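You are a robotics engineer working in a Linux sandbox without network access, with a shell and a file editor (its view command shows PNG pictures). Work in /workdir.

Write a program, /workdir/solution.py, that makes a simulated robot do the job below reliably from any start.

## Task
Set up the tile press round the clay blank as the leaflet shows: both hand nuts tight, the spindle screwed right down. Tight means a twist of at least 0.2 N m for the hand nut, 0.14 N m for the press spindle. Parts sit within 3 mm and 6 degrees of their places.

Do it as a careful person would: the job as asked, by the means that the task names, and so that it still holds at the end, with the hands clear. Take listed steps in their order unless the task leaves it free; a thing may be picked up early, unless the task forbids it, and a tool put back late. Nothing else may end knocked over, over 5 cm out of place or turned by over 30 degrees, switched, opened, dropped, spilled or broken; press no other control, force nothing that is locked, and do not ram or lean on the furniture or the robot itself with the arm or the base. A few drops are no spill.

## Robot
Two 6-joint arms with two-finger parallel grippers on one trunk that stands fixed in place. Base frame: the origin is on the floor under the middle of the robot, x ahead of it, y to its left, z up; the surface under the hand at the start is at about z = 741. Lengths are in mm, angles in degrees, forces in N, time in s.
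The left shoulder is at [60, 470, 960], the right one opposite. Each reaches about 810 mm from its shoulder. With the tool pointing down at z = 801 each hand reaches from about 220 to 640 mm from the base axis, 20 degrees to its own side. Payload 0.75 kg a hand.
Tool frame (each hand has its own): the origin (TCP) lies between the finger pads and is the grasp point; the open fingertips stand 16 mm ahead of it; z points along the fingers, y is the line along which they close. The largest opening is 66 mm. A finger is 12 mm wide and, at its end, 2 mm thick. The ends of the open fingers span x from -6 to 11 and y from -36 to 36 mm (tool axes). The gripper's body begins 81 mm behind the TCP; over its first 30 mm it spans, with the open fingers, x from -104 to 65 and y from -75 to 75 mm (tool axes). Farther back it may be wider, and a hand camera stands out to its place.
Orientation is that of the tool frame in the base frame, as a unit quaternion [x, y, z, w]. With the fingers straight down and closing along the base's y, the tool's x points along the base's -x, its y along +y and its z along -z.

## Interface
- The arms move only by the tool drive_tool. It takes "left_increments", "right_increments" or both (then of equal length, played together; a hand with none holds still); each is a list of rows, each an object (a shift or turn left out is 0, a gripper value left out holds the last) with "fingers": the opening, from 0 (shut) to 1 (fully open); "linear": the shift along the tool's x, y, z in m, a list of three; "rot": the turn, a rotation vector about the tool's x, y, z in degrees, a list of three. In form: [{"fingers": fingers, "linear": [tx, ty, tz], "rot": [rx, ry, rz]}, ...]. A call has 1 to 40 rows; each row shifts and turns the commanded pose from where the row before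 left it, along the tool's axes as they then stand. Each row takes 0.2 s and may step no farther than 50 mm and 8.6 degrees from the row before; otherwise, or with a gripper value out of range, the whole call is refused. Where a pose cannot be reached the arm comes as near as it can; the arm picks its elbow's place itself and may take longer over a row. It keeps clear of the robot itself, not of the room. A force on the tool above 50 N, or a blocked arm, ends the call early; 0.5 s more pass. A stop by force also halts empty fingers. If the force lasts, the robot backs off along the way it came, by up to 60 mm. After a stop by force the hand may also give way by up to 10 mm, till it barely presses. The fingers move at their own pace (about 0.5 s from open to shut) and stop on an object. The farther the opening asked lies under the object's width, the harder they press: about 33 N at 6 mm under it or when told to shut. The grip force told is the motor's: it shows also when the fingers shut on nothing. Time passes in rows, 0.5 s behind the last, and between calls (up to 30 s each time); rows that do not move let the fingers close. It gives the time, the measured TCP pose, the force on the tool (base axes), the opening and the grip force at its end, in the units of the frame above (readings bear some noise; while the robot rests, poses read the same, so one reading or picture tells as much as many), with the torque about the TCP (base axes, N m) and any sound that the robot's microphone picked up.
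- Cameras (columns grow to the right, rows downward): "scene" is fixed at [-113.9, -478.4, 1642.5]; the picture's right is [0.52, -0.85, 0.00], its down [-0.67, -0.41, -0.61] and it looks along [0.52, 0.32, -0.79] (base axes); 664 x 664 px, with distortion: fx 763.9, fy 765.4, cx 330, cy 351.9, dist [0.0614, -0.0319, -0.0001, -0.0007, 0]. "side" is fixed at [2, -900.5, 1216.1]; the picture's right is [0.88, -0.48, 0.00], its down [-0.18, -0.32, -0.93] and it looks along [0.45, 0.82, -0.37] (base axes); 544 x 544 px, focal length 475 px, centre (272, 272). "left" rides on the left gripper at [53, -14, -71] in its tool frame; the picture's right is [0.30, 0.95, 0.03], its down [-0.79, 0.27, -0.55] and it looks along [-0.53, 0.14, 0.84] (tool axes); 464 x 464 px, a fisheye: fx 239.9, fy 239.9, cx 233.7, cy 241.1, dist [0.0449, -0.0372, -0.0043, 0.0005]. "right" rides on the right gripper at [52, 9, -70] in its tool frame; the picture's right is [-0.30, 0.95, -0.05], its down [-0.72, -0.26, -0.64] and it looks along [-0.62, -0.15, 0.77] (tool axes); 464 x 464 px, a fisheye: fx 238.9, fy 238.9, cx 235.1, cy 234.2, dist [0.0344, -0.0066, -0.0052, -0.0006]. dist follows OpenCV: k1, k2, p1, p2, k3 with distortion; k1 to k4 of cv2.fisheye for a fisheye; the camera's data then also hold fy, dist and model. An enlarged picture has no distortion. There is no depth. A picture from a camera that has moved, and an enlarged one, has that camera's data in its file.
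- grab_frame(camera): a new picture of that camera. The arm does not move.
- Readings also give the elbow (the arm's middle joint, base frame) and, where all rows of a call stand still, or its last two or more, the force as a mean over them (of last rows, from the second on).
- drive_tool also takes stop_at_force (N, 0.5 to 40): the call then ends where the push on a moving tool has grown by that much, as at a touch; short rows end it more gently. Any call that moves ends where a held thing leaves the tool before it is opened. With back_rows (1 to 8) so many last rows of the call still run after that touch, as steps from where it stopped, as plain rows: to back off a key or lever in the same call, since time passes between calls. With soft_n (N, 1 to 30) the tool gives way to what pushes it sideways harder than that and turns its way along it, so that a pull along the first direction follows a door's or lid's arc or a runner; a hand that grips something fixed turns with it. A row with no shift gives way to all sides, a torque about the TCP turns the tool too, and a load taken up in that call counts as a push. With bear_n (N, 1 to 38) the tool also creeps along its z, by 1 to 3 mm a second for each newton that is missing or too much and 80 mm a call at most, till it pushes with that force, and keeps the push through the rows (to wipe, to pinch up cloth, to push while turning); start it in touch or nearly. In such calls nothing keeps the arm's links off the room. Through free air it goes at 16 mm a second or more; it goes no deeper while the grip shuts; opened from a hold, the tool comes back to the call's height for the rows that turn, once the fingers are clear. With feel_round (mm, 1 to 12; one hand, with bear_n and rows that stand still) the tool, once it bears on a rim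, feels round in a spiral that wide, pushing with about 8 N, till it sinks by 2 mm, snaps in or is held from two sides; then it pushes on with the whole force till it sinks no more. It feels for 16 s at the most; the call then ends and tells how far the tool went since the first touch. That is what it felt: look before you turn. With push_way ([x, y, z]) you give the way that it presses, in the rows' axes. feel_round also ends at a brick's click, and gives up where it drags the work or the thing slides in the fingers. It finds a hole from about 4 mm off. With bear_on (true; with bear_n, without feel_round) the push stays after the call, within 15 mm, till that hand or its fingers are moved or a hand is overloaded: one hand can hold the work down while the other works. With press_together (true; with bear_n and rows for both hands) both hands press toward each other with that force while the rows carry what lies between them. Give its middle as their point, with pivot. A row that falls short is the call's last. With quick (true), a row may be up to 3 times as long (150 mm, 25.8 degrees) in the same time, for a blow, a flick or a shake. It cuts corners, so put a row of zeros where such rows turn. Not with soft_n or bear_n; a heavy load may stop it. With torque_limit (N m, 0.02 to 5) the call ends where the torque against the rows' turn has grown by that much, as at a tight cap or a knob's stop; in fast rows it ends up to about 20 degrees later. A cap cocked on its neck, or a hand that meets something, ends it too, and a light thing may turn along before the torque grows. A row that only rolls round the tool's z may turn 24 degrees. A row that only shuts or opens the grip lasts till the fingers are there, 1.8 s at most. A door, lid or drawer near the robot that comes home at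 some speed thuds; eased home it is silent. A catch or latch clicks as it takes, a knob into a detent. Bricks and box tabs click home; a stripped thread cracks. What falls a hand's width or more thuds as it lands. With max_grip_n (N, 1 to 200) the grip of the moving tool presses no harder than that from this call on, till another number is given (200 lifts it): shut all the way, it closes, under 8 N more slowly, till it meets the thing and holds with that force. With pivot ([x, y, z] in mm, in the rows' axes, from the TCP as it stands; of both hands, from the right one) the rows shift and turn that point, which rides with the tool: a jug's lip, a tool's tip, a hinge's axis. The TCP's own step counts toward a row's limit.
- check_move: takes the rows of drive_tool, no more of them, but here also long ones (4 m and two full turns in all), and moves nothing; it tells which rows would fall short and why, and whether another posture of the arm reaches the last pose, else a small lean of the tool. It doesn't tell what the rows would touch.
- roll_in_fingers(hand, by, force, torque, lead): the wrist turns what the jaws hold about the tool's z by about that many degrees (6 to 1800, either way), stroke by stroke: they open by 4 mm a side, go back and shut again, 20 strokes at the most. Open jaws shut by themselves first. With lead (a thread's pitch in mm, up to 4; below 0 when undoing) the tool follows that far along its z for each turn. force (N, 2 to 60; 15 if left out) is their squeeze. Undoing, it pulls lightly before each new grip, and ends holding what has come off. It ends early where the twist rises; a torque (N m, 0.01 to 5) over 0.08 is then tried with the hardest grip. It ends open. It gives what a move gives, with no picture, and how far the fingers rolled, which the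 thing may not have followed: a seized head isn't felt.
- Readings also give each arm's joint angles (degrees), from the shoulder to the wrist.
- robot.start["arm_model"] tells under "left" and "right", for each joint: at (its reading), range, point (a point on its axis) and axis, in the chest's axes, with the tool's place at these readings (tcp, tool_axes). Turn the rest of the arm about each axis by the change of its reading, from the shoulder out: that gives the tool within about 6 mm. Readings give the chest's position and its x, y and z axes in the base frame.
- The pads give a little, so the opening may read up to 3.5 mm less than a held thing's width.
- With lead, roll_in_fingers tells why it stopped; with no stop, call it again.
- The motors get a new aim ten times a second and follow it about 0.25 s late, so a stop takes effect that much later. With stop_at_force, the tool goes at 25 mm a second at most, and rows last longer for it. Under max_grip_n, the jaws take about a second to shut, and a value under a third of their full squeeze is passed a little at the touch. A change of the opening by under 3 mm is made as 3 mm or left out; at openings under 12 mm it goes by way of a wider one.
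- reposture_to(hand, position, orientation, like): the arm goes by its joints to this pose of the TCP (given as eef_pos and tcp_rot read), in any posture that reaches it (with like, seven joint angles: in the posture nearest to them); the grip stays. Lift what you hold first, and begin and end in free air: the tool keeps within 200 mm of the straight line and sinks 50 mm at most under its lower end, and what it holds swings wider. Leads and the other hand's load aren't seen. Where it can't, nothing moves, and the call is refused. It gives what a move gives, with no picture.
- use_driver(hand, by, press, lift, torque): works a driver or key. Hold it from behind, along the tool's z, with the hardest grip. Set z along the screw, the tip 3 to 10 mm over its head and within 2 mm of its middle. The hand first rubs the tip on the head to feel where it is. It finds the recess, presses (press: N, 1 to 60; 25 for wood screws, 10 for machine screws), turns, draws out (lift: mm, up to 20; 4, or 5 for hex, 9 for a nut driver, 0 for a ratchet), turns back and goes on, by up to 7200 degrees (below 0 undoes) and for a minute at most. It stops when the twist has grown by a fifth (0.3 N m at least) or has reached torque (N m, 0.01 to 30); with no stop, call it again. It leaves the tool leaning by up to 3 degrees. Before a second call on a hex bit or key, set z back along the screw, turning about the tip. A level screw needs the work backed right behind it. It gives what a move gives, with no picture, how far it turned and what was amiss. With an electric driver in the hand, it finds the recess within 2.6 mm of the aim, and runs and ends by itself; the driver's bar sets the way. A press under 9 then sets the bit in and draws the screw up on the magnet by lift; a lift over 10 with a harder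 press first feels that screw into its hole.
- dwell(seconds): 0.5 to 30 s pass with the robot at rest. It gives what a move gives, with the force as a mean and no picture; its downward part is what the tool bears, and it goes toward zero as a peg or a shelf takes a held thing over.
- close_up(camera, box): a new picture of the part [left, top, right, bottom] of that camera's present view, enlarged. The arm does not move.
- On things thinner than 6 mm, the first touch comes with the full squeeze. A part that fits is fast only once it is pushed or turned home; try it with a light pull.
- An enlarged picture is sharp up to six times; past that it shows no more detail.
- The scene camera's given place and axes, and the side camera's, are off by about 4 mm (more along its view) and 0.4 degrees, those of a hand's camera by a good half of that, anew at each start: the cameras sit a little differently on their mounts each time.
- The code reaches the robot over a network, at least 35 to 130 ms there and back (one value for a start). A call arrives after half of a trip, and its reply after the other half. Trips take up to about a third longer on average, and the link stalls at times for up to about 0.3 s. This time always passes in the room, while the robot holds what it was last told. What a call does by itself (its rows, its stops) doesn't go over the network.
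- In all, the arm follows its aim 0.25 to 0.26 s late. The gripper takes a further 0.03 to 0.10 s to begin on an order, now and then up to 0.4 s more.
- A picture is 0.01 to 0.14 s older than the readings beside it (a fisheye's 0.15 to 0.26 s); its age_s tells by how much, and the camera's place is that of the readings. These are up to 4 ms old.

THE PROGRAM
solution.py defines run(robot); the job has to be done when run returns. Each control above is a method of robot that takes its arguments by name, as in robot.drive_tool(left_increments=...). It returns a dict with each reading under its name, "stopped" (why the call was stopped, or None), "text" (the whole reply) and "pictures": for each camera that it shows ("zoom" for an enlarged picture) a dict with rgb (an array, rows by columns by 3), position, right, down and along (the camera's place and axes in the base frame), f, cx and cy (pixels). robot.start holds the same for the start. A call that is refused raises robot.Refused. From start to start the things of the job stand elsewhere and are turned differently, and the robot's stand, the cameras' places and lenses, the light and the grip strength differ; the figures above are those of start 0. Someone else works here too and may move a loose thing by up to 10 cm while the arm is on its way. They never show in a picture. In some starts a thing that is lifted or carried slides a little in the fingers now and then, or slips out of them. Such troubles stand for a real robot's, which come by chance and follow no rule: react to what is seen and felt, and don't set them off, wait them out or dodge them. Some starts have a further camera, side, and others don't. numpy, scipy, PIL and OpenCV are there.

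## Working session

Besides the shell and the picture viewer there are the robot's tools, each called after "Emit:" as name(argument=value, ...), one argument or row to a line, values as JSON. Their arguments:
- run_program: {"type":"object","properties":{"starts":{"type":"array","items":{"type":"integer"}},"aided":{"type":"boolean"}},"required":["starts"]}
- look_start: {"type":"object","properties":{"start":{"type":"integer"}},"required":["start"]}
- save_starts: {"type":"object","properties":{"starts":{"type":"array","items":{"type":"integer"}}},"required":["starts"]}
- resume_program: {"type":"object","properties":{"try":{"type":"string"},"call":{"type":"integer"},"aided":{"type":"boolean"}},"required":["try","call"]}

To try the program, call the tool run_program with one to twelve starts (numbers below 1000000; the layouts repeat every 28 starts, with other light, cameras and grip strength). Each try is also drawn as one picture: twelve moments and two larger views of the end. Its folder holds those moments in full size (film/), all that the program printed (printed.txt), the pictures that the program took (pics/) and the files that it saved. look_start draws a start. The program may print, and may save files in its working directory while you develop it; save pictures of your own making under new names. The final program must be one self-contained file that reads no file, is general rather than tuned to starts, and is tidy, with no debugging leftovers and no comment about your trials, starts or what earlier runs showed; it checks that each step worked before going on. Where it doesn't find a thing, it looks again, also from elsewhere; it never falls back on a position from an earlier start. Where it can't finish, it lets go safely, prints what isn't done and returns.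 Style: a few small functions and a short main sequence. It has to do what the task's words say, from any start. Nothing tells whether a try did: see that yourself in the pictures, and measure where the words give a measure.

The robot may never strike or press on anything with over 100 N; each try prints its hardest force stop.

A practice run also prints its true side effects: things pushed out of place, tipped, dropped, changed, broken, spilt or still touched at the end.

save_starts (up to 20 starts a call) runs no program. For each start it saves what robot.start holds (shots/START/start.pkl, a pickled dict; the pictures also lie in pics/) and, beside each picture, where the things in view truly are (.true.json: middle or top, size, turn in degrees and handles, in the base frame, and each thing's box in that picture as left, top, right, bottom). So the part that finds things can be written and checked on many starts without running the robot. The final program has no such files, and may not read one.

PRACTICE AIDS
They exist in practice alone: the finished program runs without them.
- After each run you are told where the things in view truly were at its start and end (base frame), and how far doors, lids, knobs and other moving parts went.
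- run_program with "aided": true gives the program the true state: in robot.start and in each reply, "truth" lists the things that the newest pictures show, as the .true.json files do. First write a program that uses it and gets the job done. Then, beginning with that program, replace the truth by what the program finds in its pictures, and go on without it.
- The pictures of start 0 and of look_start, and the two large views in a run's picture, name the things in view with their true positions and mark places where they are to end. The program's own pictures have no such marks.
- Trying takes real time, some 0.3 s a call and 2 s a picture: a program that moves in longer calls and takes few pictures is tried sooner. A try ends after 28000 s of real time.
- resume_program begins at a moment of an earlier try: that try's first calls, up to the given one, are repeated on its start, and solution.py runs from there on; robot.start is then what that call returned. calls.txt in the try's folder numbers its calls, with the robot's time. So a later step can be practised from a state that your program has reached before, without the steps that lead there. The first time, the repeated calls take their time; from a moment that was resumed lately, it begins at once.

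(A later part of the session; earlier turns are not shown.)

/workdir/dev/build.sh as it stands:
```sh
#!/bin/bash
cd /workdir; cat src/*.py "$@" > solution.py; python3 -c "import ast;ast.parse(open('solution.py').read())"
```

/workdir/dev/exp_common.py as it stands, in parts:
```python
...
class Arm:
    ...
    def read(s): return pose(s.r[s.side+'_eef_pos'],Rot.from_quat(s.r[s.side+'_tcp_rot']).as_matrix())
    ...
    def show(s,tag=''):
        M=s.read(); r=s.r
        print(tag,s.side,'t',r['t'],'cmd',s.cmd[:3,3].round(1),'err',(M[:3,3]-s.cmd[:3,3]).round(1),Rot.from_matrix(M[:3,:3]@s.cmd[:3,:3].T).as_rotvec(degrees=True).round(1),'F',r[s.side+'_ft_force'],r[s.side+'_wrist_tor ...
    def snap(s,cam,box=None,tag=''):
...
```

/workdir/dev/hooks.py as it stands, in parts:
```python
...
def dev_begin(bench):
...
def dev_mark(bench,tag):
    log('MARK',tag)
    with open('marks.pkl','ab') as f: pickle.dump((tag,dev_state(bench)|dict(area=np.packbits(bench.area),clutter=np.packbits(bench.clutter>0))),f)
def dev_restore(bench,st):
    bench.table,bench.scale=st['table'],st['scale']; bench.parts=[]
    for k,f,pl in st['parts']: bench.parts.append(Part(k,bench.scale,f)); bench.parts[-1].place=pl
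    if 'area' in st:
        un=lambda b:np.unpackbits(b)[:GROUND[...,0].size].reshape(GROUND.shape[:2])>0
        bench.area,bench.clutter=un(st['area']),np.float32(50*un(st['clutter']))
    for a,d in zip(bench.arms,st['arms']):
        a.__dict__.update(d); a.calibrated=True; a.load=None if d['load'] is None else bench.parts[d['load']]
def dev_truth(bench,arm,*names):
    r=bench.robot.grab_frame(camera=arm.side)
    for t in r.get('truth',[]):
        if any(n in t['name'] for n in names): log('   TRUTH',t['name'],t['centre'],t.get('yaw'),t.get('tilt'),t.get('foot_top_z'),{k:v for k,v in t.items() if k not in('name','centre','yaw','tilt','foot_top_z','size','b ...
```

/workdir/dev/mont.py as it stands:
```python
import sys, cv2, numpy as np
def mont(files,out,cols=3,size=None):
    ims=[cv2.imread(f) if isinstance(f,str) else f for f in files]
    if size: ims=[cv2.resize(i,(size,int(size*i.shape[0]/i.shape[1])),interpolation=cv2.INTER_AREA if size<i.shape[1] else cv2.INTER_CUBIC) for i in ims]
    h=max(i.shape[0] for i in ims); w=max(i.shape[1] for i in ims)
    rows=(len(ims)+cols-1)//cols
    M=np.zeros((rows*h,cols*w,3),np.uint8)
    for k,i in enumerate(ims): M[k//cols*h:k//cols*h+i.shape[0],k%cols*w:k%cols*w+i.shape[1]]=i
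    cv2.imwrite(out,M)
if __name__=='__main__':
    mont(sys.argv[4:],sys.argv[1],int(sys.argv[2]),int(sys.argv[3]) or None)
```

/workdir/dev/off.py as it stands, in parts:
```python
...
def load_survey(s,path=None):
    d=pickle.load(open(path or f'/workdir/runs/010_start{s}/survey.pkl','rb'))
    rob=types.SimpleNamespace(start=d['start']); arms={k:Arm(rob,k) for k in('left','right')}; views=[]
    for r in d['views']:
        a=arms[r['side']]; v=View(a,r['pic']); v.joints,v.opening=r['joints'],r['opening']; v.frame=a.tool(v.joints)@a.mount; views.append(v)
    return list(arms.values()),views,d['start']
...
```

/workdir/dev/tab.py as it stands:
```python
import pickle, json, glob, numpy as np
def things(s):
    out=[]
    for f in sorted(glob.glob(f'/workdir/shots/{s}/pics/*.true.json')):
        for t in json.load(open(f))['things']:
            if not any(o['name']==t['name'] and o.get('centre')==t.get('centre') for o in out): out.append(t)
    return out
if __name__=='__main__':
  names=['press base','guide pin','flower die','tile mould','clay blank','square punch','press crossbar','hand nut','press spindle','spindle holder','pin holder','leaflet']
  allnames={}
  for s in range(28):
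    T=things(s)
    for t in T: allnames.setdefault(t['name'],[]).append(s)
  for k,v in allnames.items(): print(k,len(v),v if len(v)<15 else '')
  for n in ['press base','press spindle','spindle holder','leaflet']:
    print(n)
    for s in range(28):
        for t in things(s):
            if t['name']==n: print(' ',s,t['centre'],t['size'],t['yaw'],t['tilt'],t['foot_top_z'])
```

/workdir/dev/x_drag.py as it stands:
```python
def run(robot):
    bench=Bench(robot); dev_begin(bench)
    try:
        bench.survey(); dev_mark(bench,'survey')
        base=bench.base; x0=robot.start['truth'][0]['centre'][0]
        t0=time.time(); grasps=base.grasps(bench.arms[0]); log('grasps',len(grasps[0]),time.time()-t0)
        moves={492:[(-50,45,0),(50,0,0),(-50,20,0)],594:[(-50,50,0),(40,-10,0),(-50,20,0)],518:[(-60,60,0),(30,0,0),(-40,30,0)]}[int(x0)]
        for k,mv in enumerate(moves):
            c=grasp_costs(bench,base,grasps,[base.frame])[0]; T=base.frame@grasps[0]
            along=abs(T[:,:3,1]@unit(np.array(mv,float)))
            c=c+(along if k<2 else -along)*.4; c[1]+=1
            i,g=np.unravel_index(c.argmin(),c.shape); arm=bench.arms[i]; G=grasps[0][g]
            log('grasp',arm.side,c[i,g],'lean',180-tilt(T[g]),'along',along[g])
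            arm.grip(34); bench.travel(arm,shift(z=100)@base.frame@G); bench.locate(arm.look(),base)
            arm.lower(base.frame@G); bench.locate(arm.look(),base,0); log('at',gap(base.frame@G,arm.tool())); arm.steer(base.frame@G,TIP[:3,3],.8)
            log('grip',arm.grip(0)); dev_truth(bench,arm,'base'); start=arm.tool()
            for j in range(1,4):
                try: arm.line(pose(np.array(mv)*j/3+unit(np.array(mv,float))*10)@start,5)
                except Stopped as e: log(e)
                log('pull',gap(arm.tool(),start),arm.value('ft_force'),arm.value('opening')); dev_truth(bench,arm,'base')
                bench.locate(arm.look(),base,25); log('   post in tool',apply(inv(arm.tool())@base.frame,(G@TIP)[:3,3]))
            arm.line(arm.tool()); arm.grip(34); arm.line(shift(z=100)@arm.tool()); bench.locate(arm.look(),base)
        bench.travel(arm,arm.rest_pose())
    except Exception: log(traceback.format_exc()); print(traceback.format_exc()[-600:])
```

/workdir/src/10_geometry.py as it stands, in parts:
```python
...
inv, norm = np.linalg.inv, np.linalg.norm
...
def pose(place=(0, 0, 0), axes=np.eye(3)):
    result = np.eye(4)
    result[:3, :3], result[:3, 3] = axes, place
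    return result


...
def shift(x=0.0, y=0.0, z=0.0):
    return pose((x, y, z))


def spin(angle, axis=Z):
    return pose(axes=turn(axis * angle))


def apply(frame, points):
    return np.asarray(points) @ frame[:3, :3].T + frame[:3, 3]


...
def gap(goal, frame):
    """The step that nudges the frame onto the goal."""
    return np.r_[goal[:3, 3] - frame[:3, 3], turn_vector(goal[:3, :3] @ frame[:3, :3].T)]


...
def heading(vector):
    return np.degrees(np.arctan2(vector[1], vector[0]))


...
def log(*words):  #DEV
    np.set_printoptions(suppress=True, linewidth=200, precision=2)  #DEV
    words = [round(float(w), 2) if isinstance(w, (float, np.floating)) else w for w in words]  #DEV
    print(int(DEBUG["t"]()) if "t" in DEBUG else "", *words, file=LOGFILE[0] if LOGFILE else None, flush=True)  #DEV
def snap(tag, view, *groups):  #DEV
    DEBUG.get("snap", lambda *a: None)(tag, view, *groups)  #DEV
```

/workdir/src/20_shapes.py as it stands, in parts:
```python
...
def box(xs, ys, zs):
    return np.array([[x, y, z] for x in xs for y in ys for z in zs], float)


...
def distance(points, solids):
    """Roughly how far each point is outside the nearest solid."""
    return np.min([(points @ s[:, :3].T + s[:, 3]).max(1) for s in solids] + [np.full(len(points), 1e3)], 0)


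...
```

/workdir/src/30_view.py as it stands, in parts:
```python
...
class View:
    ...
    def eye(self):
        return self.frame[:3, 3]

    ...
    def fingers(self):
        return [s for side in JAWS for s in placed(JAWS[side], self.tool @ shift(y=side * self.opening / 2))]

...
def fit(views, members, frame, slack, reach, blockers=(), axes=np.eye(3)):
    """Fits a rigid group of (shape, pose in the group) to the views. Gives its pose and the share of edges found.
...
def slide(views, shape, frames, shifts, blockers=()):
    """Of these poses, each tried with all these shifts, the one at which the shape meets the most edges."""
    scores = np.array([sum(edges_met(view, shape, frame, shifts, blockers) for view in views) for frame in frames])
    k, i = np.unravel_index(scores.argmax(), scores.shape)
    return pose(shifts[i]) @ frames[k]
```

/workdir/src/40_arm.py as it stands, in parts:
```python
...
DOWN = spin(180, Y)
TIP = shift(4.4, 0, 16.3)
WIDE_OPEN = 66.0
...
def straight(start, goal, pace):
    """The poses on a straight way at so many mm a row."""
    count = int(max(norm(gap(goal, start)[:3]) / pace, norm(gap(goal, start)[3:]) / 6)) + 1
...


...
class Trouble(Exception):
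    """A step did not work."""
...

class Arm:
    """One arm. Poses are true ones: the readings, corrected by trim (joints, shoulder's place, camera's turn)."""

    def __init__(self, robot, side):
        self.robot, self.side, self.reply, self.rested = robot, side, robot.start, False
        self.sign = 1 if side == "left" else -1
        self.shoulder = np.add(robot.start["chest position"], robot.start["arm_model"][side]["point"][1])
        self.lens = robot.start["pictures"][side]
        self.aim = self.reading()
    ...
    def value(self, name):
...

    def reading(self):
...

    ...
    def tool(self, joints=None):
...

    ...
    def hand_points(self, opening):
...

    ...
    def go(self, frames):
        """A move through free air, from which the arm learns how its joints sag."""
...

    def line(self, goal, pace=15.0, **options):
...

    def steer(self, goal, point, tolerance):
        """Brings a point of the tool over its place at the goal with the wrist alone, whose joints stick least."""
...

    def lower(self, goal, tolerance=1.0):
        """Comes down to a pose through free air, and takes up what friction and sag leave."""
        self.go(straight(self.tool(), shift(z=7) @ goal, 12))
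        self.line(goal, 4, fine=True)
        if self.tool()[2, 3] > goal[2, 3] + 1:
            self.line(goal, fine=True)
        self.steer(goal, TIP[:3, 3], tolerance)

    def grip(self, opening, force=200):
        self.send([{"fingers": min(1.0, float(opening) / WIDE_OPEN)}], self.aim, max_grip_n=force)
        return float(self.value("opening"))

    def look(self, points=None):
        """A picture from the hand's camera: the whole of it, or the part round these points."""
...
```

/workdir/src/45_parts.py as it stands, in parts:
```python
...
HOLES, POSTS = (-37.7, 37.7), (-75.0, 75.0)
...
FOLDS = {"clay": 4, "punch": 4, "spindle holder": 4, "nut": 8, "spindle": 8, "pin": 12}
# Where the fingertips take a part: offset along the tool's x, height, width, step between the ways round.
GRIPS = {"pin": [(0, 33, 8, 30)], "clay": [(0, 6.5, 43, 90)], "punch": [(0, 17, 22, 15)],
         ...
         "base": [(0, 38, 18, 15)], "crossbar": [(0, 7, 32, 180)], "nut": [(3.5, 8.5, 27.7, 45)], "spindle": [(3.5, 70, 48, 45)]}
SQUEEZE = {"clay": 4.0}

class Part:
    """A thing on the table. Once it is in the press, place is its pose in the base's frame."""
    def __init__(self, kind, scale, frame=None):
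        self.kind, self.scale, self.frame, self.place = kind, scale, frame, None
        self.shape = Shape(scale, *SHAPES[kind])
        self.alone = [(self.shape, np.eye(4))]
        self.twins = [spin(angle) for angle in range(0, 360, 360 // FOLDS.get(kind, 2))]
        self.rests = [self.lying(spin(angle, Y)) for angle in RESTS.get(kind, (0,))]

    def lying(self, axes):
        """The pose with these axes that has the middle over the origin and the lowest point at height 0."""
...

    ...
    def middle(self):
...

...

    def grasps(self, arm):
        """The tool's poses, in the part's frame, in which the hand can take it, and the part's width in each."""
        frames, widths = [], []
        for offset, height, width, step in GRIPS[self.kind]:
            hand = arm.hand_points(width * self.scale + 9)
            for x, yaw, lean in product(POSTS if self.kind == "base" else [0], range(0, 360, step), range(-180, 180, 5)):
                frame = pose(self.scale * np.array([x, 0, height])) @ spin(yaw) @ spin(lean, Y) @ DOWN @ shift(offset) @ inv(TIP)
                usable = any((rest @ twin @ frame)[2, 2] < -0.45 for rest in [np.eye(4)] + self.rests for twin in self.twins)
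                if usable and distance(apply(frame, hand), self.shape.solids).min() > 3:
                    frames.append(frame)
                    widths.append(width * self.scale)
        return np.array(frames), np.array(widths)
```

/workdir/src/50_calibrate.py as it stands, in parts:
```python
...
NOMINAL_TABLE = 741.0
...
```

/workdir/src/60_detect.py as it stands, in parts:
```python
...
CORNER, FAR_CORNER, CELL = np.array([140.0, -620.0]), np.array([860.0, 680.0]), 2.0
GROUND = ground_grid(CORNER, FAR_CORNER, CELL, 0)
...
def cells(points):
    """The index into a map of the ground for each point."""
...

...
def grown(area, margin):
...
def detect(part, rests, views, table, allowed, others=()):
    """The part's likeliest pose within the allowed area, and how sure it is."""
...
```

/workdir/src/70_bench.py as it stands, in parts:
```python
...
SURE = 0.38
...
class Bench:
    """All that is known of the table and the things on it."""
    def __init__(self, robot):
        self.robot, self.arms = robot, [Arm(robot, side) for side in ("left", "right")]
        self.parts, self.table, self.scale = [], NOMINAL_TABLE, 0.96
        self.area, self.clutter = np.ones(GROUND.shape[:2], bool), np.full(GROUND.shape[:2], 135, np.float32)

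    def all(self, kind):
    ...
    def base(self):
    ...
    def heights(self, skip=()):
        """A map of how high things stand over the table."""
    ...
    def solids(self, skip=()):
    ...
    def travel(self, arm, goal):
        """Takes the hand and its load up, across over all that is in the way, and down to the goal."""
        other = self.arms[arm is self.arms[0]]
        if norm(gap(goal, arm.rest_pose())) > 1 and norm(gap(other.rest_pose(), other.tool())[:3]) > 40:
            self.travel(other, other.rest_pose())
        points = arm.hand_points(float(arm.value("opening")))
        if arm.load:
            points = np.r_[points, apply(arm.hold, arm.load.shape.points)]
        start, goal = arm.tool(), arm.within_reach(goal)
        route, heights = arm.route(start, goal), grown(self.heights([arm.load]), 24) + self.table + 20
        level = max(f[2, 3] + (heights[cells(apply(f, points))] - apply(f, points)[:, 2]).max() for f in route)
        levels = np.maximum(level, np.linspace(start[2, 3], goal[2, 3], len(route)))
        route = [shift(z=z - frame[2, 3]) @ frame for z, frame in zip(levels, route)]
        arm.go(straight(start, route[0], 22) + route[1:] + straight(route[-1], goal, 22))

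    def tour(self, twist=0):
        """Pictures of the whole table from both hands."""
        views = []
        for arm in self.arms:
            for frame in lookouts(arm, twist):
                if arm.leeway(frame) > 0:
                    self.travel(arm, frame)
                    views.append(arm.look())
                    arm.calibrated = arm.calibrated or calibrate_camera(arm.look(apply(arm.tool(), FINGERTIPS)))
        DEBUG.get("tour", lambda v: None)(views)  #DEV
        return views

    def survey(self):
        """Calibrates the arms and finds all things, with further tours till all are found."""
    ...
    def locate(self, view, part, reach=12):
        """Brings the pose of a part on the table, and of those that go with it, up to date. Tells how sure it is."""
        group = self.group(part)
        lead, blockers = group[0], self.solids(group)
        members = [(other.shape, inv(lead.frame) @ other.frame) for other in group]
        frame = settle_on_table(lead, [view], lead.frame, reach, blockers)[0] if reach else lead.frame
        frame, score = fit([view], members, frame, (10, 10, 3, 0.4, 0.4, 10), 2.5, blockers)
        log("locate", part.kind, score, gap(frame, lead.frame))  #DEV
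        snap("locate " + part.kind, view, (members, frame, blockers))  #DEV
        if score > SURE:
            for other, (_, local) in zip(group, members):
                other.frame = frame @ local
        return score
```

View /tmp/v/maps.png

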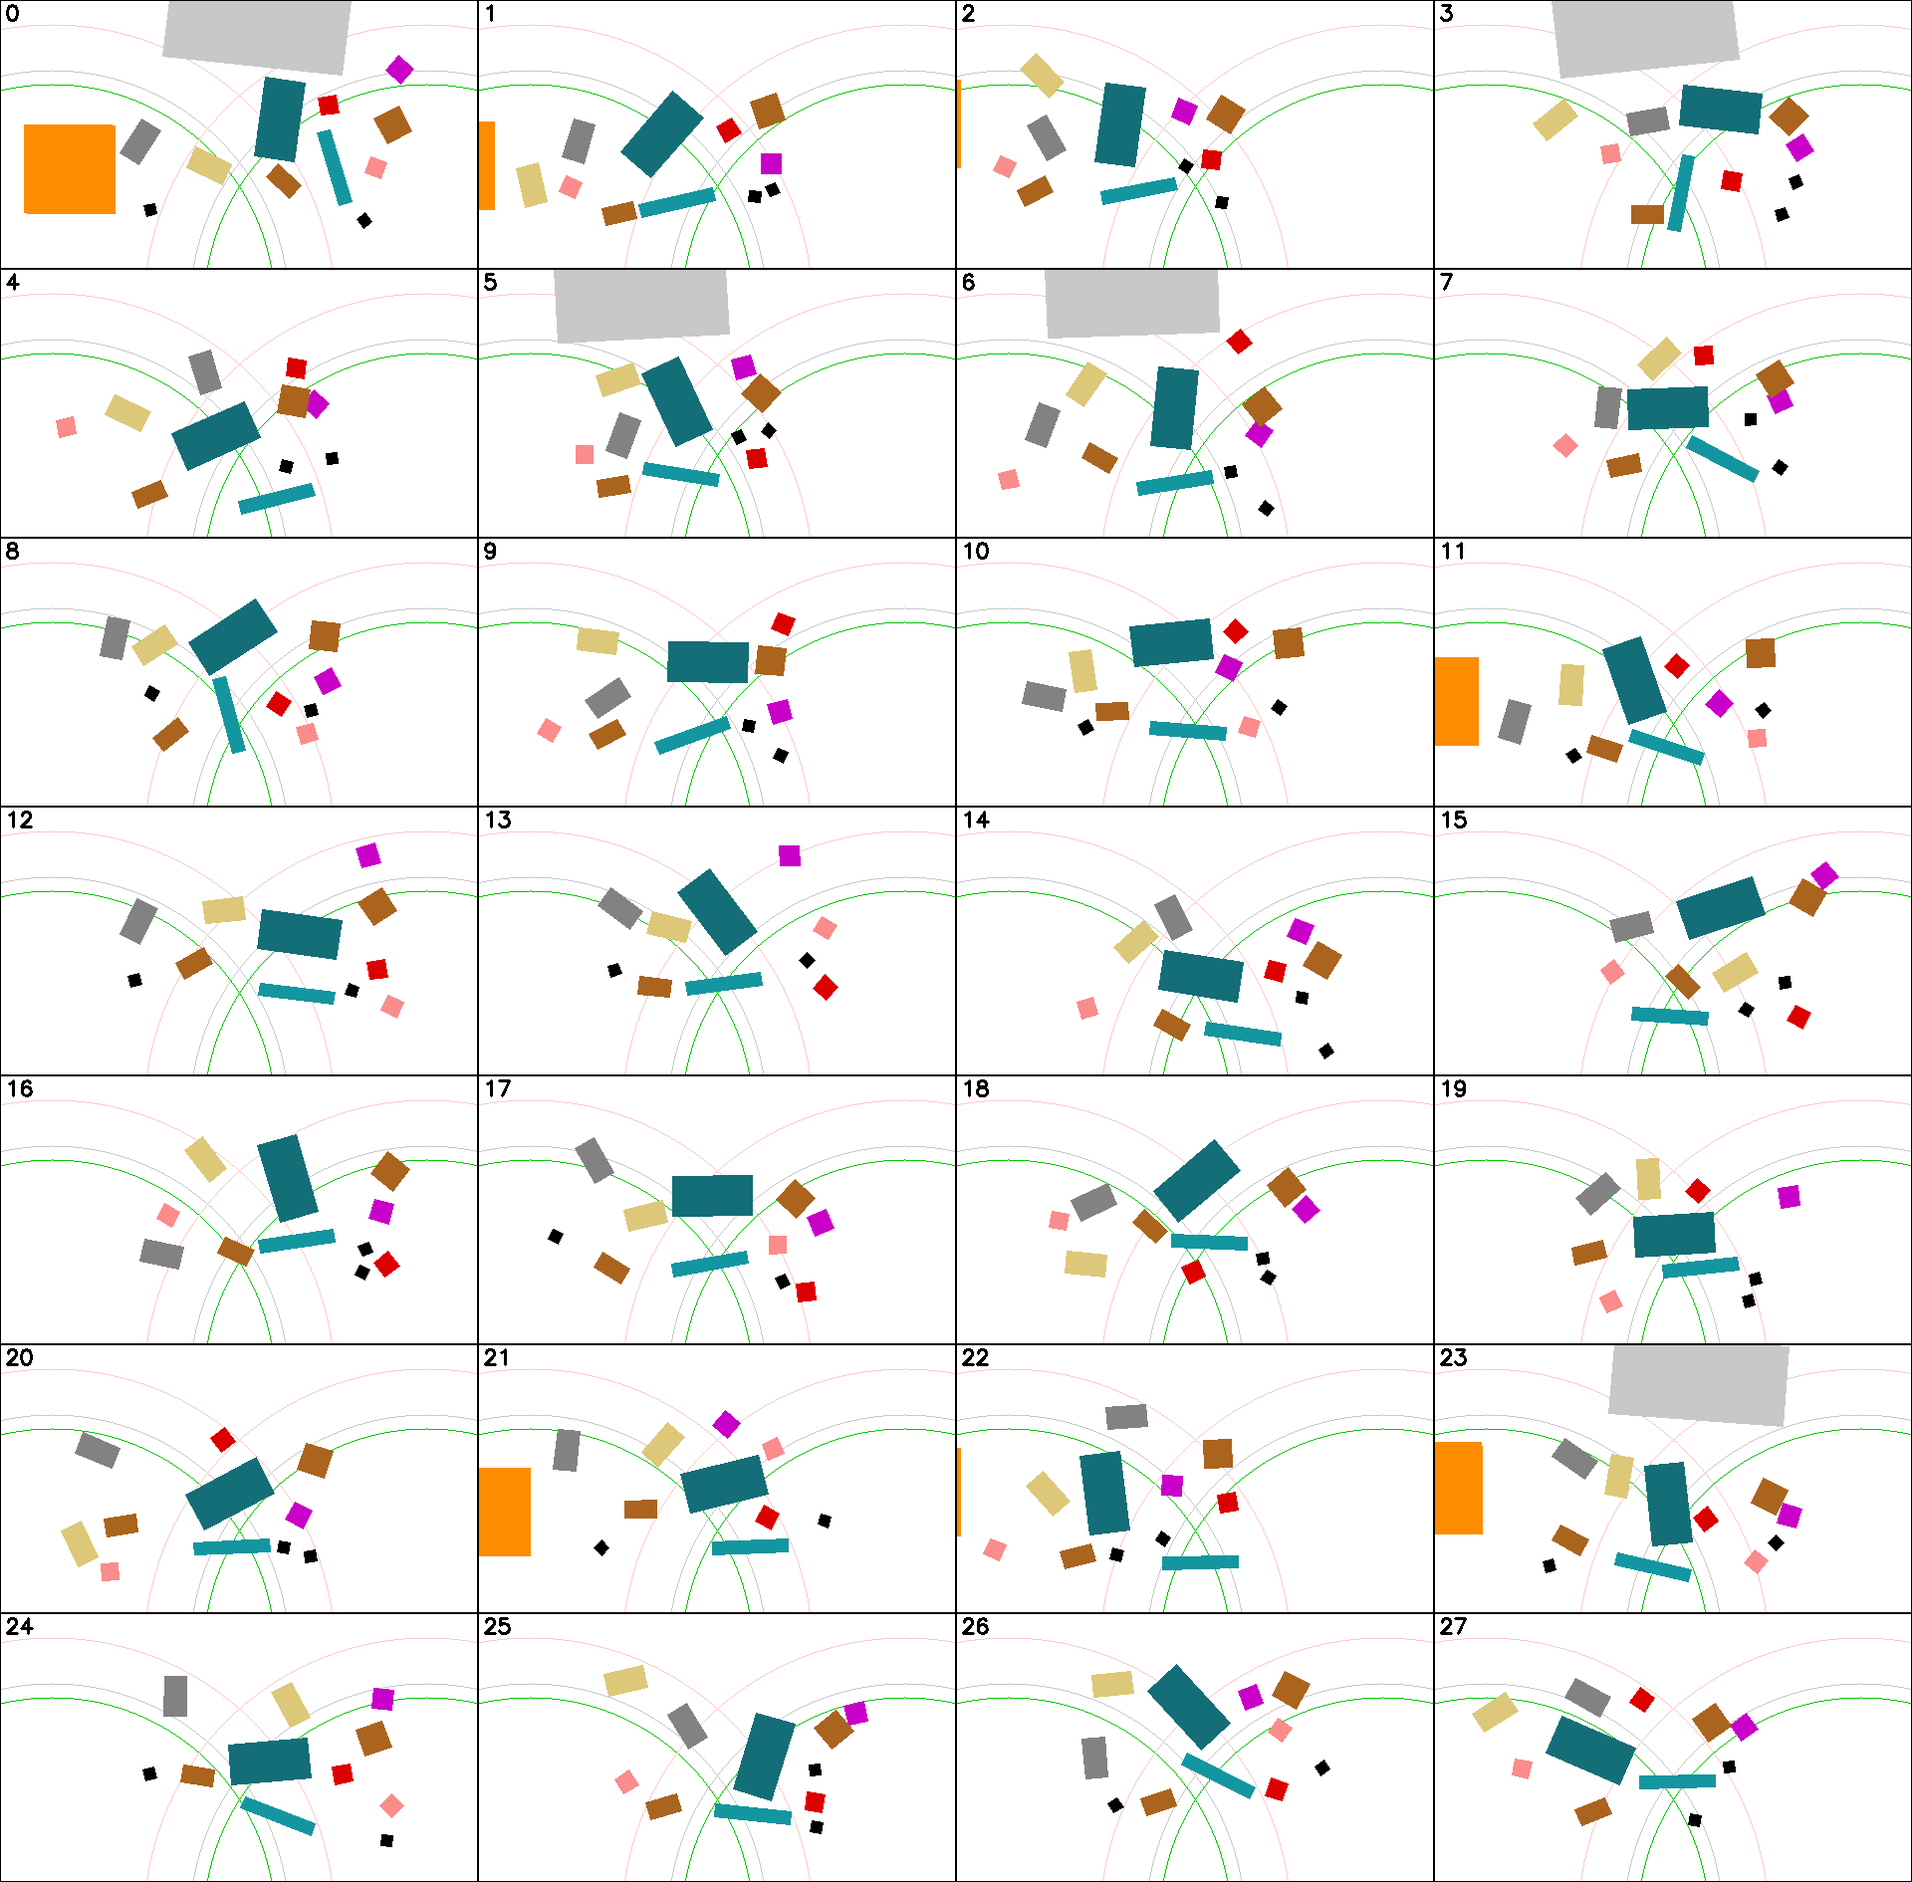

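```bash
cd /workdir && python3 - <<'E'
import re
p='src/45_parts.py'; s=open(p).read()
a=s.index('# Where the fingertips take a part'); b=s.index('SQUEEZE =')
s=s[:a]+'''# Where the fingertips take a part: x and z on it, the spot on the fingers (x, z), its width, the ways round, and
# whether that grip is firm enough to put the part into the press.
ROUND, BOTH_WAYS, CROSSWISE = range(0, 360, 15), (0, 180), (90, 270)
GRIPS = {"pin": [(0, 31, (0, -2), 8, ROUND[::2], True)], "clay": [(0, 6, (0, 0), 43, ROUND[::6], True)],
         "punch": [(0, 18, (0, -3), 22, ROUND, True)], "crossbar": [(0, 6, (0, 0), 32, BOTH_WAYS, True)],
         "die": [(0, 3.5, (x, 0), 56, BOTH_WAYS, True) for x in (0, 8)] + [(0, 9.3, (0, 0), 45, CROSSWISE, False)],
         "mould": [(0, 10, (x, 0), 56, BOTH_WAYS, True) for x in (0, 8)] + [(x, 10, (0, 0), 27, CROSSWISE, False) for x in (-36.5, 36.5)],
         "nut": [(0, 7, (-3.5, 0), 27.7, ROUND[::3], True)], "base": [(x, 54, (0, -22), 18, ROUND, False) for x in POSTS],
         "spindle": [(0, 71, (-2, -3), 48, ROUND[::3], True), (0, 34, (0, -4), 11, ROUND, False)]}
'''+s[b:]
a=s.index('    def grasps(self, arm):')
s=s[:a]+'''    def grasps(self, arm):
        """The tool's poses, in the part's frame, in which the hand can take it; the width and firmness of each."""
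        if self.known_grasps is None:
            found, attitudes = [], np.array([np.eye(4)] + [rest @ twin for rest in self.rests for twin in self.twins])
            for x, z, spot, width, yaws, firm in GRIPS[self.kind]:
                hand, pinch = arm.hand_points(width * self.scale + 9), TIP @ shift(spot[0], 0, spot[1])
                for yaw, lean in product(yaws, range(-180, 180, 5)):
                    corner = Z * 4.8 * abs(np.sin(np.radians(lean))) * (spot[1] == 0)
                    frame = pose(self.scale * (X * x + Z * z) + corner) @ spin(yaw) @ spin(lean, Y) @ DOWN @ inv(pinch)
                    if (attitudes @ frame)[:, 2, 2].min() < -0.45:
                        room = distance(apply(frame, hand), self.shape.solids)
                        found += [(frame, width * self.scale, firm)] * all(room > 0.04 * (TIP[2, 3] - hand[:, 2]))
            self.known_grasps = [np.array(column) for column in zip(*found)]
        return self.known_grasps
'''
s=s.replace("self.kind, self.scale, self.frame, self.place = kind, scale, frame, None","self.kind, self.scale, self.frame, self.place, self.known_grasps = kind, scale, frame, None, None")
open(p,'w').write(s)

p='src/70_bench.py'; s=open(p).read()
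a=s.index("        level = max(f[2, 3]"); b=s.index("    def tour(")
s=s[:a]+'''        levels = np.array([f[2, 3] + (heights[cells(apply(f, points))] - apply(f, points)[:, 2]).max() for f in route])
        levels[[0, -1]] = np.maximum(levels[[0, -1]], (start[2, 3], goal[2, 3]))
        steps = np.maximum(abs(np.subtract.outer(*[np.arange(len(route))] * 2)) - 1, 0)
        levels = (levels - 16 * steps).max(1)
        levels = np.minimum(np.maximum.accumulate(levels), np.maximum.accumulate(levels[::-1])[::-1])
        route = [shift(z=z - frame[2, 3]) @ frame for z, frame in zip(levels, route)]
        arm.go(straight(start, route[0], 22) + route[1:] + straight(route[-1], goal, 18))

'''+s[b:]
s+='''
    def overlook(self, point):
        """Two pictures of the surroundings of a point, from the nearer hand."""
        arm, views = self.arms[bool(point[1] < 0)], []
        arm.grip(WIDE_OPEN)
        for side in (-1, 1):
            axes = spin(heading(point - arm.shoulder) + 40 * side) @ spin(8, Y) @ DOWN
            self.travel(arm, pose((point[0], point[1], self.table + 190)) @ axes @ shift(45))
            views.append(arm.look())
        return views

    def search(self, part):
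        """Finds a part again that is not where it was thought to be: first nearby, then on the whole table."""
        group, views = self.group(part), self.overlook(part.middle)
        lead, others = group[0], [other for other in self.parts if other not in group]
        for radius in (150, 2000):
            views += self.tour() if radius > 150 else []
            allowed = grown(self.area, 14) & (norm((GROUND - lead.middle)[..., :2], axis=2) < radius)
            frame, score = detect(lead, lead.rests, views, self.table, allowed, others)
            log("search", lead.kind, radius, score)  #DEV
            if score > SURE:
                snap("search", views[0], (lead.alone, frame, []))  #DEV
                change = min((frame @ twin for twin in lead.twins), key=lambda f: norm(gap(f, lead.frame)[3:])) @ inv(lead.frame)
                for other in group:
                    other.frame = change @ other.frame
                return
        raise Lost(f"the {part.kind} is nowhere to be seen")
'''
open(p,'w').write(s)
p='src/40_arm.py'; s=open(p).read()
s=s.replace('''class Arm:''','''class Lost(Exception):
    """The job cannot go on."""


class Arm:''')
open(p,'w').write(s)
E
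cat > src/75_plan.py <<'E'


# ---------------------------------------------------------------- choosing grasps

NEVER, PER_MOVE, BACK_OF_TABLE = 1e3, 0.7, 600
SPOTS = box(range(230, 580, 15), range(-330, 480, 15), [0])


def opening_for(width):
    return min(WIDE_OPEN, width + 12)


def leaning(tools):
    return np.degrees(np.arccos(np.clip(-tools[..., 2, 2], -1, 1)))


def pose_costs(bench, arm, tools, opening, maps):
    """How awkward each of these tool poses is, from lean, reach and room round the hand; NEVER where it can't be."""
    costs, lean = np.full(len(tools), NEVER), leaning(tools)
    use = np.flatnonzero(lean < 63)
    leeway = np.minimum(arm.leeway(tools[use]), arm.leeway(shift(z=25) @ tools[use])) if len(use) else use
    use, leeway = use[leeway > 3], leeway[leeway > 3]
    hand = np.float32(arm.hand_points(opening))
    slack = np.float32(bench.table + 0.05 * (TIP[2, 3] - hand[:, 2]) - 1)
    for first in range(0, len(use), 500):
        batch = use[first:first + 500]
        points = hand @ np.float32(tools[batch, :3, :3]).transpose(0, 2, 1) + np.float32(tools[batch, None, :3, 3])
        hits = (points[..., 2:] - slack[:, None] < maps[cells(points)]).any(1)
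        costs[batch] = hits @ [NEVER, 1.0, 0.3, 0.1] + (lean[batch] / 60) ** 2
    costs[use] += 0.5 * np.clip(1 - leeway / 22, 0, 1)
    return costs


def grasp_costs(bench, part, frames):
    """For each pose of the part, each arm and each grasp, how awkward it is to take or leave it there."""
    (grasps, widths, firm), heights = part.grasps(bench.arms[0]), bench.heights([part])
    maps = np.stack([grown(heights, margin) for margin in (2, 4, 8, 12)], -1)
    costs = np.zeros((len(frames), 2, len(grasps)))
    for (k, arm), width in product(enumerate(bench.arms), set(widths)):
        tools = (np.array(frames)[:, None] @ grasps[widths == width]).reshape(-1, 4, 4)
        costs[:, k, widths == width] = pose_costs(bench, arm, tools, opening_for(width), maps).reshape(len(frames), -1)
    return costs + 0.3 * ~firm


def clearance(free):
    """A map of how far each free cell is from the nearest that is not."""
    return cv2.distanceTransform(free.astype(np.uint8), cv2.DIST_L2, 5) * CELL


def free_poses(bench, part, count, avoid):
    """A spread of poses in which the part could be laid on the table, the more the nearer to the robot's middle."""
    room = clearance(bench.area & (bench.heights([part]) == 0) & (GROUND[..., 0] < BACK_OF_TABLE) & ~avoid)
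    flat, found = part.lying(pose(axes=part.frame[:3, :3])), []
    for yaw in range(0, 360, 15):
        points = apply(spin(yaw) @ flat, part.shape.points)
        points = np.r_[points[ConvexHull(points[:, :2]).vertices], points[::10]]
        found += [(*spot[:2], yaw, gap_left) for spot, gap_left in zip(SPOTS, room[cells(SPOTS[:, None] + points)].min(1)) if gap_left > 12]
    found = np.reshape(found, (-1, 4))
    appeal = np.minimum(found[:, 3], 35) / (1 + (found[:, 1] / 150) ** 2)
    chosen = found[np.argsort(bench.chance.exponential(size=len(found)) / appeal)[:count]]
    return [shift(x, y, bench.table) @ spin(yaw) @ flat for x, y, yaw, _ in chosen]


def next_move(bench, part, goals, goal_costs, avoid=np.False_):
    """The first move (arm, grasp's number, pose, whether that's a goal) on the easiest way of the part to any goal.
    The part is laid down on the way where that lets a hand take it better."""
    now = grasp_costs(bench, part, [part.frame])
    frames, costs = list(goals), goal_costs
    for count in (100, 400):
        if (now + costs).min() > (1.3 if count == 100 else 4):
            stops = free_poses(bench, part, count, avoid)
            at_stops, onward = grasp_costs(bench, part, stops), goal_costs.min(0)
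            for _ in range(2):
                via = at_stops + (at_stops + onward).min((1, 2), keepdims=True) + PER_MOVE
                onward = np.minimum(onward, via.min(0))
            frames, costs = frames + stops, np.concatenate([costs, via])
    k, arm, grasp = np.unravel_index((now + costs).argmin(), costs.shape)
    log("plan", part.kind, (now + costs).min(), "now", now[0, arm, grasp], "direct", (now + goal_costs).min(), "arm", arm, "goal" if k < len(goals) else "via", frames[k][:3, 3],  #DEV
        "lean", leaning(part.frame @ part.known_grasps[0][grasp]), leaning(frames[k] @ part.known_grasps[0][grasp]), "w", part.known_grasps[1][grasp])  #DEV
    if (now + costs).min() >= NEVER:
        raise Trouble(f"no hand can bring the {part.kind} to its place")
    return bench.arms[arm], grasp, frames[k], k < len(goals)
E
tail -12 runs/011_start1/calls.txt | cut -c1-150; python3 - <<'E'
exec(open('/workdir/dev/off.py').read())
arms,views,st=load_survey(1)
print(len(arms[0].hand_points(40)))
for k in GRIPS:
    t=time.time(); g=Part(k,.95).grasps(arms[0]); print(k,len(g[0]),g[2].sum(),round(time.time()-t,2),leaning(g[0]).max())
E
```

```text
127 186.1 s dwell
128 186.2 s grab_frame
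129 188.0 s drive_tool
130 188.1 s grab_frame
131 189.2 s dwell
132 189.3 s grab_frame
133 190.2 s drive_tool
134 191.4 s drive_tool
135 193.5 s drive_tool
136 194.6 s dwell
137 194.7 s grab_frame
138 198.1 s drive_tool
1251
pin 732 732 0.29 150.00000000000003
clay 100 100 0.05 59.99999999999999
punch 600 600 0.22 60.00000000000001
crossbar 50 50 0.05 59.99999999999999
die 150 100 0.12 59.99999999999999
mould 176 100 0.19 59.99999999999999
nut 200 200 0.1 59.99999999999999
base 1126 0 0.75 60.00000000000001
spindle 1168 440 0.93 135.0
```

```bash
cd /workdir && python3 - <<'E'
p='src/70_bench.py'; s=open(p).read()
s=s.replace("        self.parts, self.table, self.scale = [], NOMINAL_TABLE, 0.96\n","        self.parts, self.table, self.scale, self.chance = [], NOMINAL_TABLE, 0.96, np.random.default_rng(0)\n")
s=s.replace("        lead, blockers = group[0], self.solids(group)\n","        if view.arm.load:\n            view.arm.load.frame = view.tool @ view.arm.hold\n        lead, blockers = group[0], self.solids(group)\n")
open(p,'w').write(s)
E
cat > src/80_handle.py <<'E'


# ---------------------------------------------------------------- taking and leaving things

def reach_for(bench, arm, part, grasp, opening):
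    """Brings the open fingers round a part, watching it on the way."""
    arm.grip(opening)
    before = part.frame
    bench.travel(arm, shift(z=part.points[:, 2].max() - apply(part.frame @ grasp, TIP[:3, 3])[2] + 35) @ part.frame @ grasp)
    if bench.locate(arm.look(), part) < SURE or norm(gap(part.frame, before)) > 14:
        raise Trouble(f"the {part.kind} is not where it was")
    arm.lower(shift(z=14) @ part.frame @ grasp, 2.0)
    if bench.locate(arm.look(), part, 0) < 0.75 * SURE:
        raise Trouble(f"the {part.kind} has been moved")
    arm.sink(part.frame @ grasp)
    arm.steer(part.frame @ grasp, TIP[:3, 3], 0.8)


def pick(bench, arm, part, number):
    """Takes a part with the grasp of that number, and lifts it clear."""
    grasp, width, _ = (column[number] for column in part.grasps(arm))
    reach_for(bench, arm, part, grasp, opening_for(width))
    bench.locate(arm.look(), part, 0)
    log("pick", part.kind, "off", gap(part.frame @ grasp, arm.tool()))  #DEV
    hold = inv(arm.tool()) @ part.frame
    opening = arm.grip(0, SQUEEZE.get(part.kind, 200))
    log("gripped", opening, width, arm.value("finger_force"))  #DEV
    if not -4.5 < opening - width < 3:
        raise Trouble(f"the fingers did not get hold of the {part.kind}")
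    arm.load, arm.hold = part, shift(y=-(hold @ grasp @ TIP)[1, 3]) @ hold
    arm.line(shift(z=32) @ arm.tool(), 5)
    check_hold(arm, arm.look())


def check_hold(arm, view, reach=5):
    """Measures how the load sits in the fingers."""
    part, frame, steps = arm.load, view.tool @ arm.hold, np.linspace(-reach, reach, 11)
    if reach:
        turned = [view.tool @ TIP @ spin(angle, Y) @ inv(TIP) @ arm.hold for angle in range(-9, 10, 3)]
        frame = slide([view], part.shape, turned, box(steps, [0], steps) @ view.tool[:3, :3].T)
    frame, score = fit([view], part.alone, frame, (3, 0.5, 1, 1, 3, 2), 2, axes=view.tool[:3, :3])
    log("hold", part.kind, score, gap(inv(view.tool) @ frame, arm.hold))  #DEV
    snap("hold " + part.kind, view, (part.alone, frame, []))  #DEV
    if score < 0.6 * SURE:
        raise Trouble(f"the {part.kind} has slipped in the fingers")
    arm.hold, part.frame = inv(view.tool) @ frame, frame


def let_go(arm, rise=45):
    """Opens the fingers a little and draws them up."""
    if arm.load:
        arm.load.frame, arm.load = arm.tool() @ arm.hold, None
    arm.grip(float(arm.value("opening")) + 13)
    arm.line(shift(z=rise) @ arm.tool(), 8)


def put(bench, arm, frame):
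    """Lays the load on the table."""
    part = arm.load
    bench.travel(arm, shift(z=25) @ frame @ inv(arm.hold))
    check_hold(arm, arm.look())
    arm.go(straight(arm.tool(), shift(z=8) @ frame @ inv(arm.hold), 8))
    arm.sink(shift(z=-1) @ frame @ inv(arm.hold))
    let_go(arm)
    if bench.locate(arm.look(), part) < SURE:
        raise Trouble(f"the {part.kind} did not stay where it was laid")


# ---------------------------------------------------------------- putting parts into the press

def in_press(bench, arm):
    """The load's pose in the base's frame."""
    return inv(bench.base.frame) @ arm.tool() @ arm.hold


def line_up(bench, arm, place, tolerance):
    """Looks at the load and the press together, and steers the load's foot over its place."""
    for _ in range(3):
        view = arm.look()
        check_hold(arm, view, 0)
        if bench.locate(view, bench.base, 0) < 0.6 * SURE:
            raise Trouble("the press is not where it was")
        miss = gap(place, in_press(bench, arm))
        log("line up", miss)  #DEV
        if norm(miss[:2]) < tolerance and abs(miss[5]) < tolerance:
            return
        arm.steer(bench.base.frame @ shift(z=-miss[2]) @ place @ inv(arm.hold), arm.hold[:3, 3], 0.7 * tolerance)


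def insert(bench, arm, place, depth):
    """Brings the load down to its place in the press, through a fit that begins depth above it."""
    def goal(height):
        return bench.base.frame @ shift(z=height) @ place @ inv(arm.hold)

    bench.travel(arm, goal(depth + 25))
    view = arm.look()
    check_hold(arm, view)
    if bench.locate(view, bench.base) < SURE:
        raise Trouble("the press is not where it was")
    for attempt in range(4):
        arm.lower(goal(depth + 3))
        line_up(bench, arm, place, 0.45)
        arm.line(shift(z=max(depth - 7, -2) - (inv(place) @ in_press(bench, arm))[2, 3]) @ arm.tool(), 2, fine=True)
        height = (inv(place) @ in_press(bench, arm))[2, 3]
        log("probe", depth, gap(in_press(bench, arm), place), arm.value("ft_force"))  #DEV
        view = arm.look(); check_hold(arm, view); bench.locate(view, bench.base, 0)  #DEV
        log("  seen", gap(in_press(bench, arm), place))  #DEV
        if height < max(depth - 3, 1.5):
            break
        arm.line(goal(depth + 14), 5)
    else:
        raise Trouble(f"the {arm.load.kind} does not go in")
    arm.sink(shift(z=-height) @ arm.tool())
    log("down", gap(in_press(bench, arm), place), arm.value("ft_force"))  #DEV
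E
python3 - <<'E'
p='/workdir/src/40_arm.py'; s=open(p).read()
a=s.index("    def lower(self"); b=s.index("    def grip(self")
s=s[:a]+'''    def sink(self, goal):
        """Goes on down to a pose, slowly, and takes up what friction and sag leave."""
        self.line(goal, 4, fine=True)
        if self.tool()[2, 3] > goal[2, 3] + 1:
            self.line(goal, fine=True)

    def lower(self, goal, tolerance=1.0):
        """Comes down to a pose through free air."""
        self.go(straight(self.tool(), shift(z=7) @ goal, 12))
        self.sink(goal)
        self.steer(goal, TIP[:3, 3], tolerance)

'''+s[b:]
open(p,'w').write(s)
E
cat > dev/x_ins.py <<'E'

def load_mark(path,tag=None):
    out=None
    with open(path,'rb') as f:
        try:
            while True:
                r=pickle.load(f)
                if tag is None or r[0]==tag: out=r
        except EOFError: pass
    return out
def run(robot):
    bench=Bench(robot); dev_begin(bench)
    try:
        dev_restore(bench,load_mark('/workdir/runs/011_start1/marks.pkl')[1])
        dev_restore(bench,load_mark('/workdir/runs/011_start1/snaps.pkl')['state'])
        for a in bench.arms: a.aim=a.reading()
        s=bench.scale
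        for kind,x,z,entry,drop in [("pin",-37.7,8,20,0),("pin",37.7,8,20,0),("die",0,20,54,0),("mould",0,29,54,0),("clay",0,33,49,11.5),("punch",0,44,49,0),("crossbar",0,95,124,0)]:
            part=[p for p in bench.all(kind) if p.place is None][0]
            places=[shift(x*s,0,(z+drop)*s)@t for t in part.twins]
            while True:
                goals=[bench.base.frame@p for p in places]
                arm,g,frame,last=next_move(bench,part,goals,grasp_costs(bench,part,goals)+NEVER*~part.grasps(bench.arms[0])[2])
                pick(bench,arm,part,g)
                if last: break
                put(bench,arm,frame)
            place=places[[frame is g_ for g_ in goals].index(True)]
            insert(bench,arm,place,(entry-z-drop)*s); let_go(arm)
            part.place=shift(z=-drop*s)@place; part.frame=bench.base.frame@part.place
            bench.locate(arm.look(),bench.base,0); dev_truth(bench,arm,'base',kind); dev_mark(bench,kind)
    except Exception: log(traceback.format_exc()); print(traceback.format_exc()[-600:])
E
dev/build.sh dev/hooks.py dev/x_ins.py
```

```text
(no output)
```

Emit:
resume_program(
  try="011_start1",
  call=138,
  aided=true,
)

```text
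start 1: the program crashed; ended at 198 s after 0 calls; force stops 0; side effects: none; picture: runs/012_start1/film.png
truly, at the start (base frame, mm): press base middle [492.0, 138.0, 806.0], turned -41.0 degrees; guide pin middle [290.0, 263.0, 773.0], turned 55.0 degrees; guide pin middle [298.0, 226.0, 773.0], turned -46.0 degrees; flower die middle [365.0, 464.0, 753.0], turned -167.0 degrees; tile mould middle [476.0, 347.0, 756.0], turned -17.0 degrees; clay blank middle [360.0, 368.0, 752.0], turned -114.0 degrees; square punch middle [503.0, -29.0, 760.0], turned 32.0 degrees; press crossbar middle [321.0, 99.0, 756.0], turned -77.0 degrees; hand nut middle [336.0, -95.0, 754.0], turned -5.0 degrees; hand nut middle [354.0, -140.0, 754.0], turned -66.0 degrees; press spindle middle [418.0, -137.0, 762.0], turned -180.0 degrees; spindle holder middle [551.0, -127.0, 766.0], turned -71.0 degrees; pin holder middle [294.0, 245.0, 756.0], turned -78.0 degrees; folded orange t-shirt middle [413.0, 669.0, 777.0]
truly, at the end (base frame, mm): press base middle [424.0, 200.0, 806.0], turned -41.0 degrees; guide pin middle [290.0, 263.0, 773.0], turned 55.0 degrees; guide pin middle [298.0, 226.0, 773.0], turned -46.0 degrees; flower die middle [365.0, 464.0, 753.0], turned -167.0 degrees; tile mould middle [476.0, 347.0, 756.0], turned -17.0 degrees; clay blank middle [360.0, 368.0, 752.0], turned -114.0 degrees; square punch middle [503.0, -29.0, 760.0], turned 32.0 degrees; press crossbar middle [321.0, 99.0, 756.0], turned -77.0 degrees; hand nut middle [336.0, -95.0, 754.0], turned -5.0 degrees; hand nut middle [354.0, -140.0, 754.0], turned -66.0 degrees; press spindle middle [418.0, -137.0, 762.0], turned -180.0 degrees; folded orange t-shirt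 middle [413.0, 669.0, 777.0]; folded orange t-shirt middle [405.0, 667.0, 757.0]; pin holder middle [294.0, 245.0, 756.0], turned -78.0 degrees
Traceback (most recent call last):
  File "solution.py", line 1261, in run
    bench=Bench(robot); dev_begin(bench)
  File "solution.py", line 879, in __init__
    self.robot, self.arms = robot, [Arm(robot, side) for side in ("left", "right")]
                                    ~~~^^^^^^^^^^^^^
  File "solution.py", line 400, in __init__
    self.lens = robot.start["pictures"][side]
                ~~~~~~~~~~~~~~~~~~~~~~~^^^^^^
KeyError: 'left'
```

```bash
cd /workdir && cat >> dev/hooks.py <<'E'
def load_all(path):
    out=[]
    with open(path,'rb') as f:
        try:
            while True: out.append(pickle.load(f))
        except EOFError: return out
def dev_resume(robot,survey,*states):
    now=robot.start; robot.start=pickle.load(open(f'/workdir/runs/{survey}/survey.pkl','rb'))['start']
    bench=Bench(robot); dev_begin(bench); pickle.dump(dict(start=robot.start,views=[]),open('survey.pkl','wb'))
    for a in bench.arms: a.reply=now
    for st in states: dev_restore(bench,st)
    return bench
E
python3 - <<'E'
p='/workdir/dev/x_ins.py'; s=open(p).read()
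a=s.index("def load_mark"); b=s.index("        s=bench.scale")
s=s[:a]+'''def run(robot):
    bench=dev_resume(robot,'011_start1',load_all('/workdir/runs/011_start1/marks.pkl')[-1][1],load_all('/workdir/runs/011_start1/snaps.pkl')[-1]['state'])
    try:
        for a in bench.arms: a.aim=a.reading()
'''+s[b:]
open(p,'w').write(s)
E
dev/build.sh dev/hooks.py dev/x_ins.py
```

```text
(no output)
```

Emit:
resume_program(
  try="011_start1",
  call=138,
  aided=true,
)

```text
start 1: the program ran to its end; ended at 485 s after 299 calls; force stops 0; side effects: press clay is still touched; picture: runs/013_start1/film.png
truly, at the start (base frame, mm): press base middle [492.0, 138.0, 806.0], turned -41.0 degrees; guide pin middle [290.0, 263.0, 773.0], turned 55.0 degrees; guide pin middle [298.0, 226.0, 773.0], turned -46.0 degrees; flower die middle [365.0, 464.0, 753.0], turned -167.0 degrees; tile mould middle [476.0, 347.0, 756.0], turned -17.0 degrees; clay blank middle [360.0, 368.0, 752.0], turned -114.0 degrees; square punch middle [503.0, -29.0, 760.0], turned 32.0 degrees; press crossbar middle [321.0, 99.0, 756.0], turned -77.0 degrees; hand nut middle [336.0, -95.0, 754.0], turned -5.0 degrees; hand nut middle [354.0, -140.0, 754.0], turned -66.0 degrees; press spindle middle [418.0, -137.0, 762.0], turned -180.0 degrees; spindle holder middle [551.0, -127.0, 766.0], turned -71.0 degrees; pin holder middle [294.0, 245.0, 756.0], turned -78.0 degrees; folded orange t-shirt middle [413.0, 669.0, 777.0]
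truly, at the end (base frame, mm): press base middle [424.0, 200.0, 806.0], turned -41.0 degrees; guide pin middle [413.0, 203.0, 771.0], turned 54.0 degrees; guide pin middle [451.0, 175.0, 776.0], turned 16.0 degrees; flower die middle [421.0, 194.0, 781.0], turned 147.0 degrees; tile mould middle [421.0, 195.0, 794.0], turned -37.0 degrees; clay blank middle [422.0, 200.0, 820.0], turned 139.0 degrees; square punch middle [503.0, -29.0, 760.0], turned 32.0 degrees; press crossbar middle [321.0, 99.0, 756.0], turned -77.0 degrees; hand nut middle [336.0, -95.0, 754.0], turned -5.0 degrees; hand nut middle [354.0, -140.0, 754.0], turned -66.0 degrees; press spindle middle [418.0, -137.0, 762.0], turned -180.0 degrees; pin holder middle [293.0, 247.0, 756.0], turned -78.0 degrees; spindle holder middle [551.0, -127.0, 766.0], turned -71.0 degrees; leaflet middle [780.0, 88.0, 887.0], turned -72.0 degrees
Traceback (most recent call last):
  File "solution.py", line 1278, in run
    insert(bench,arm,place,(entry-z-drop)*s); let_go(arm)
    ~~~~~~^^^^^^^^^^^^^^^^^^^^^^^^^^^^^^^^^^
  File "solution.py", line 1211, in insert
    raise Trouble(f"the {arm.load.kind} does not go in")
<run_path>.Trouble: the clay does not go in
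```

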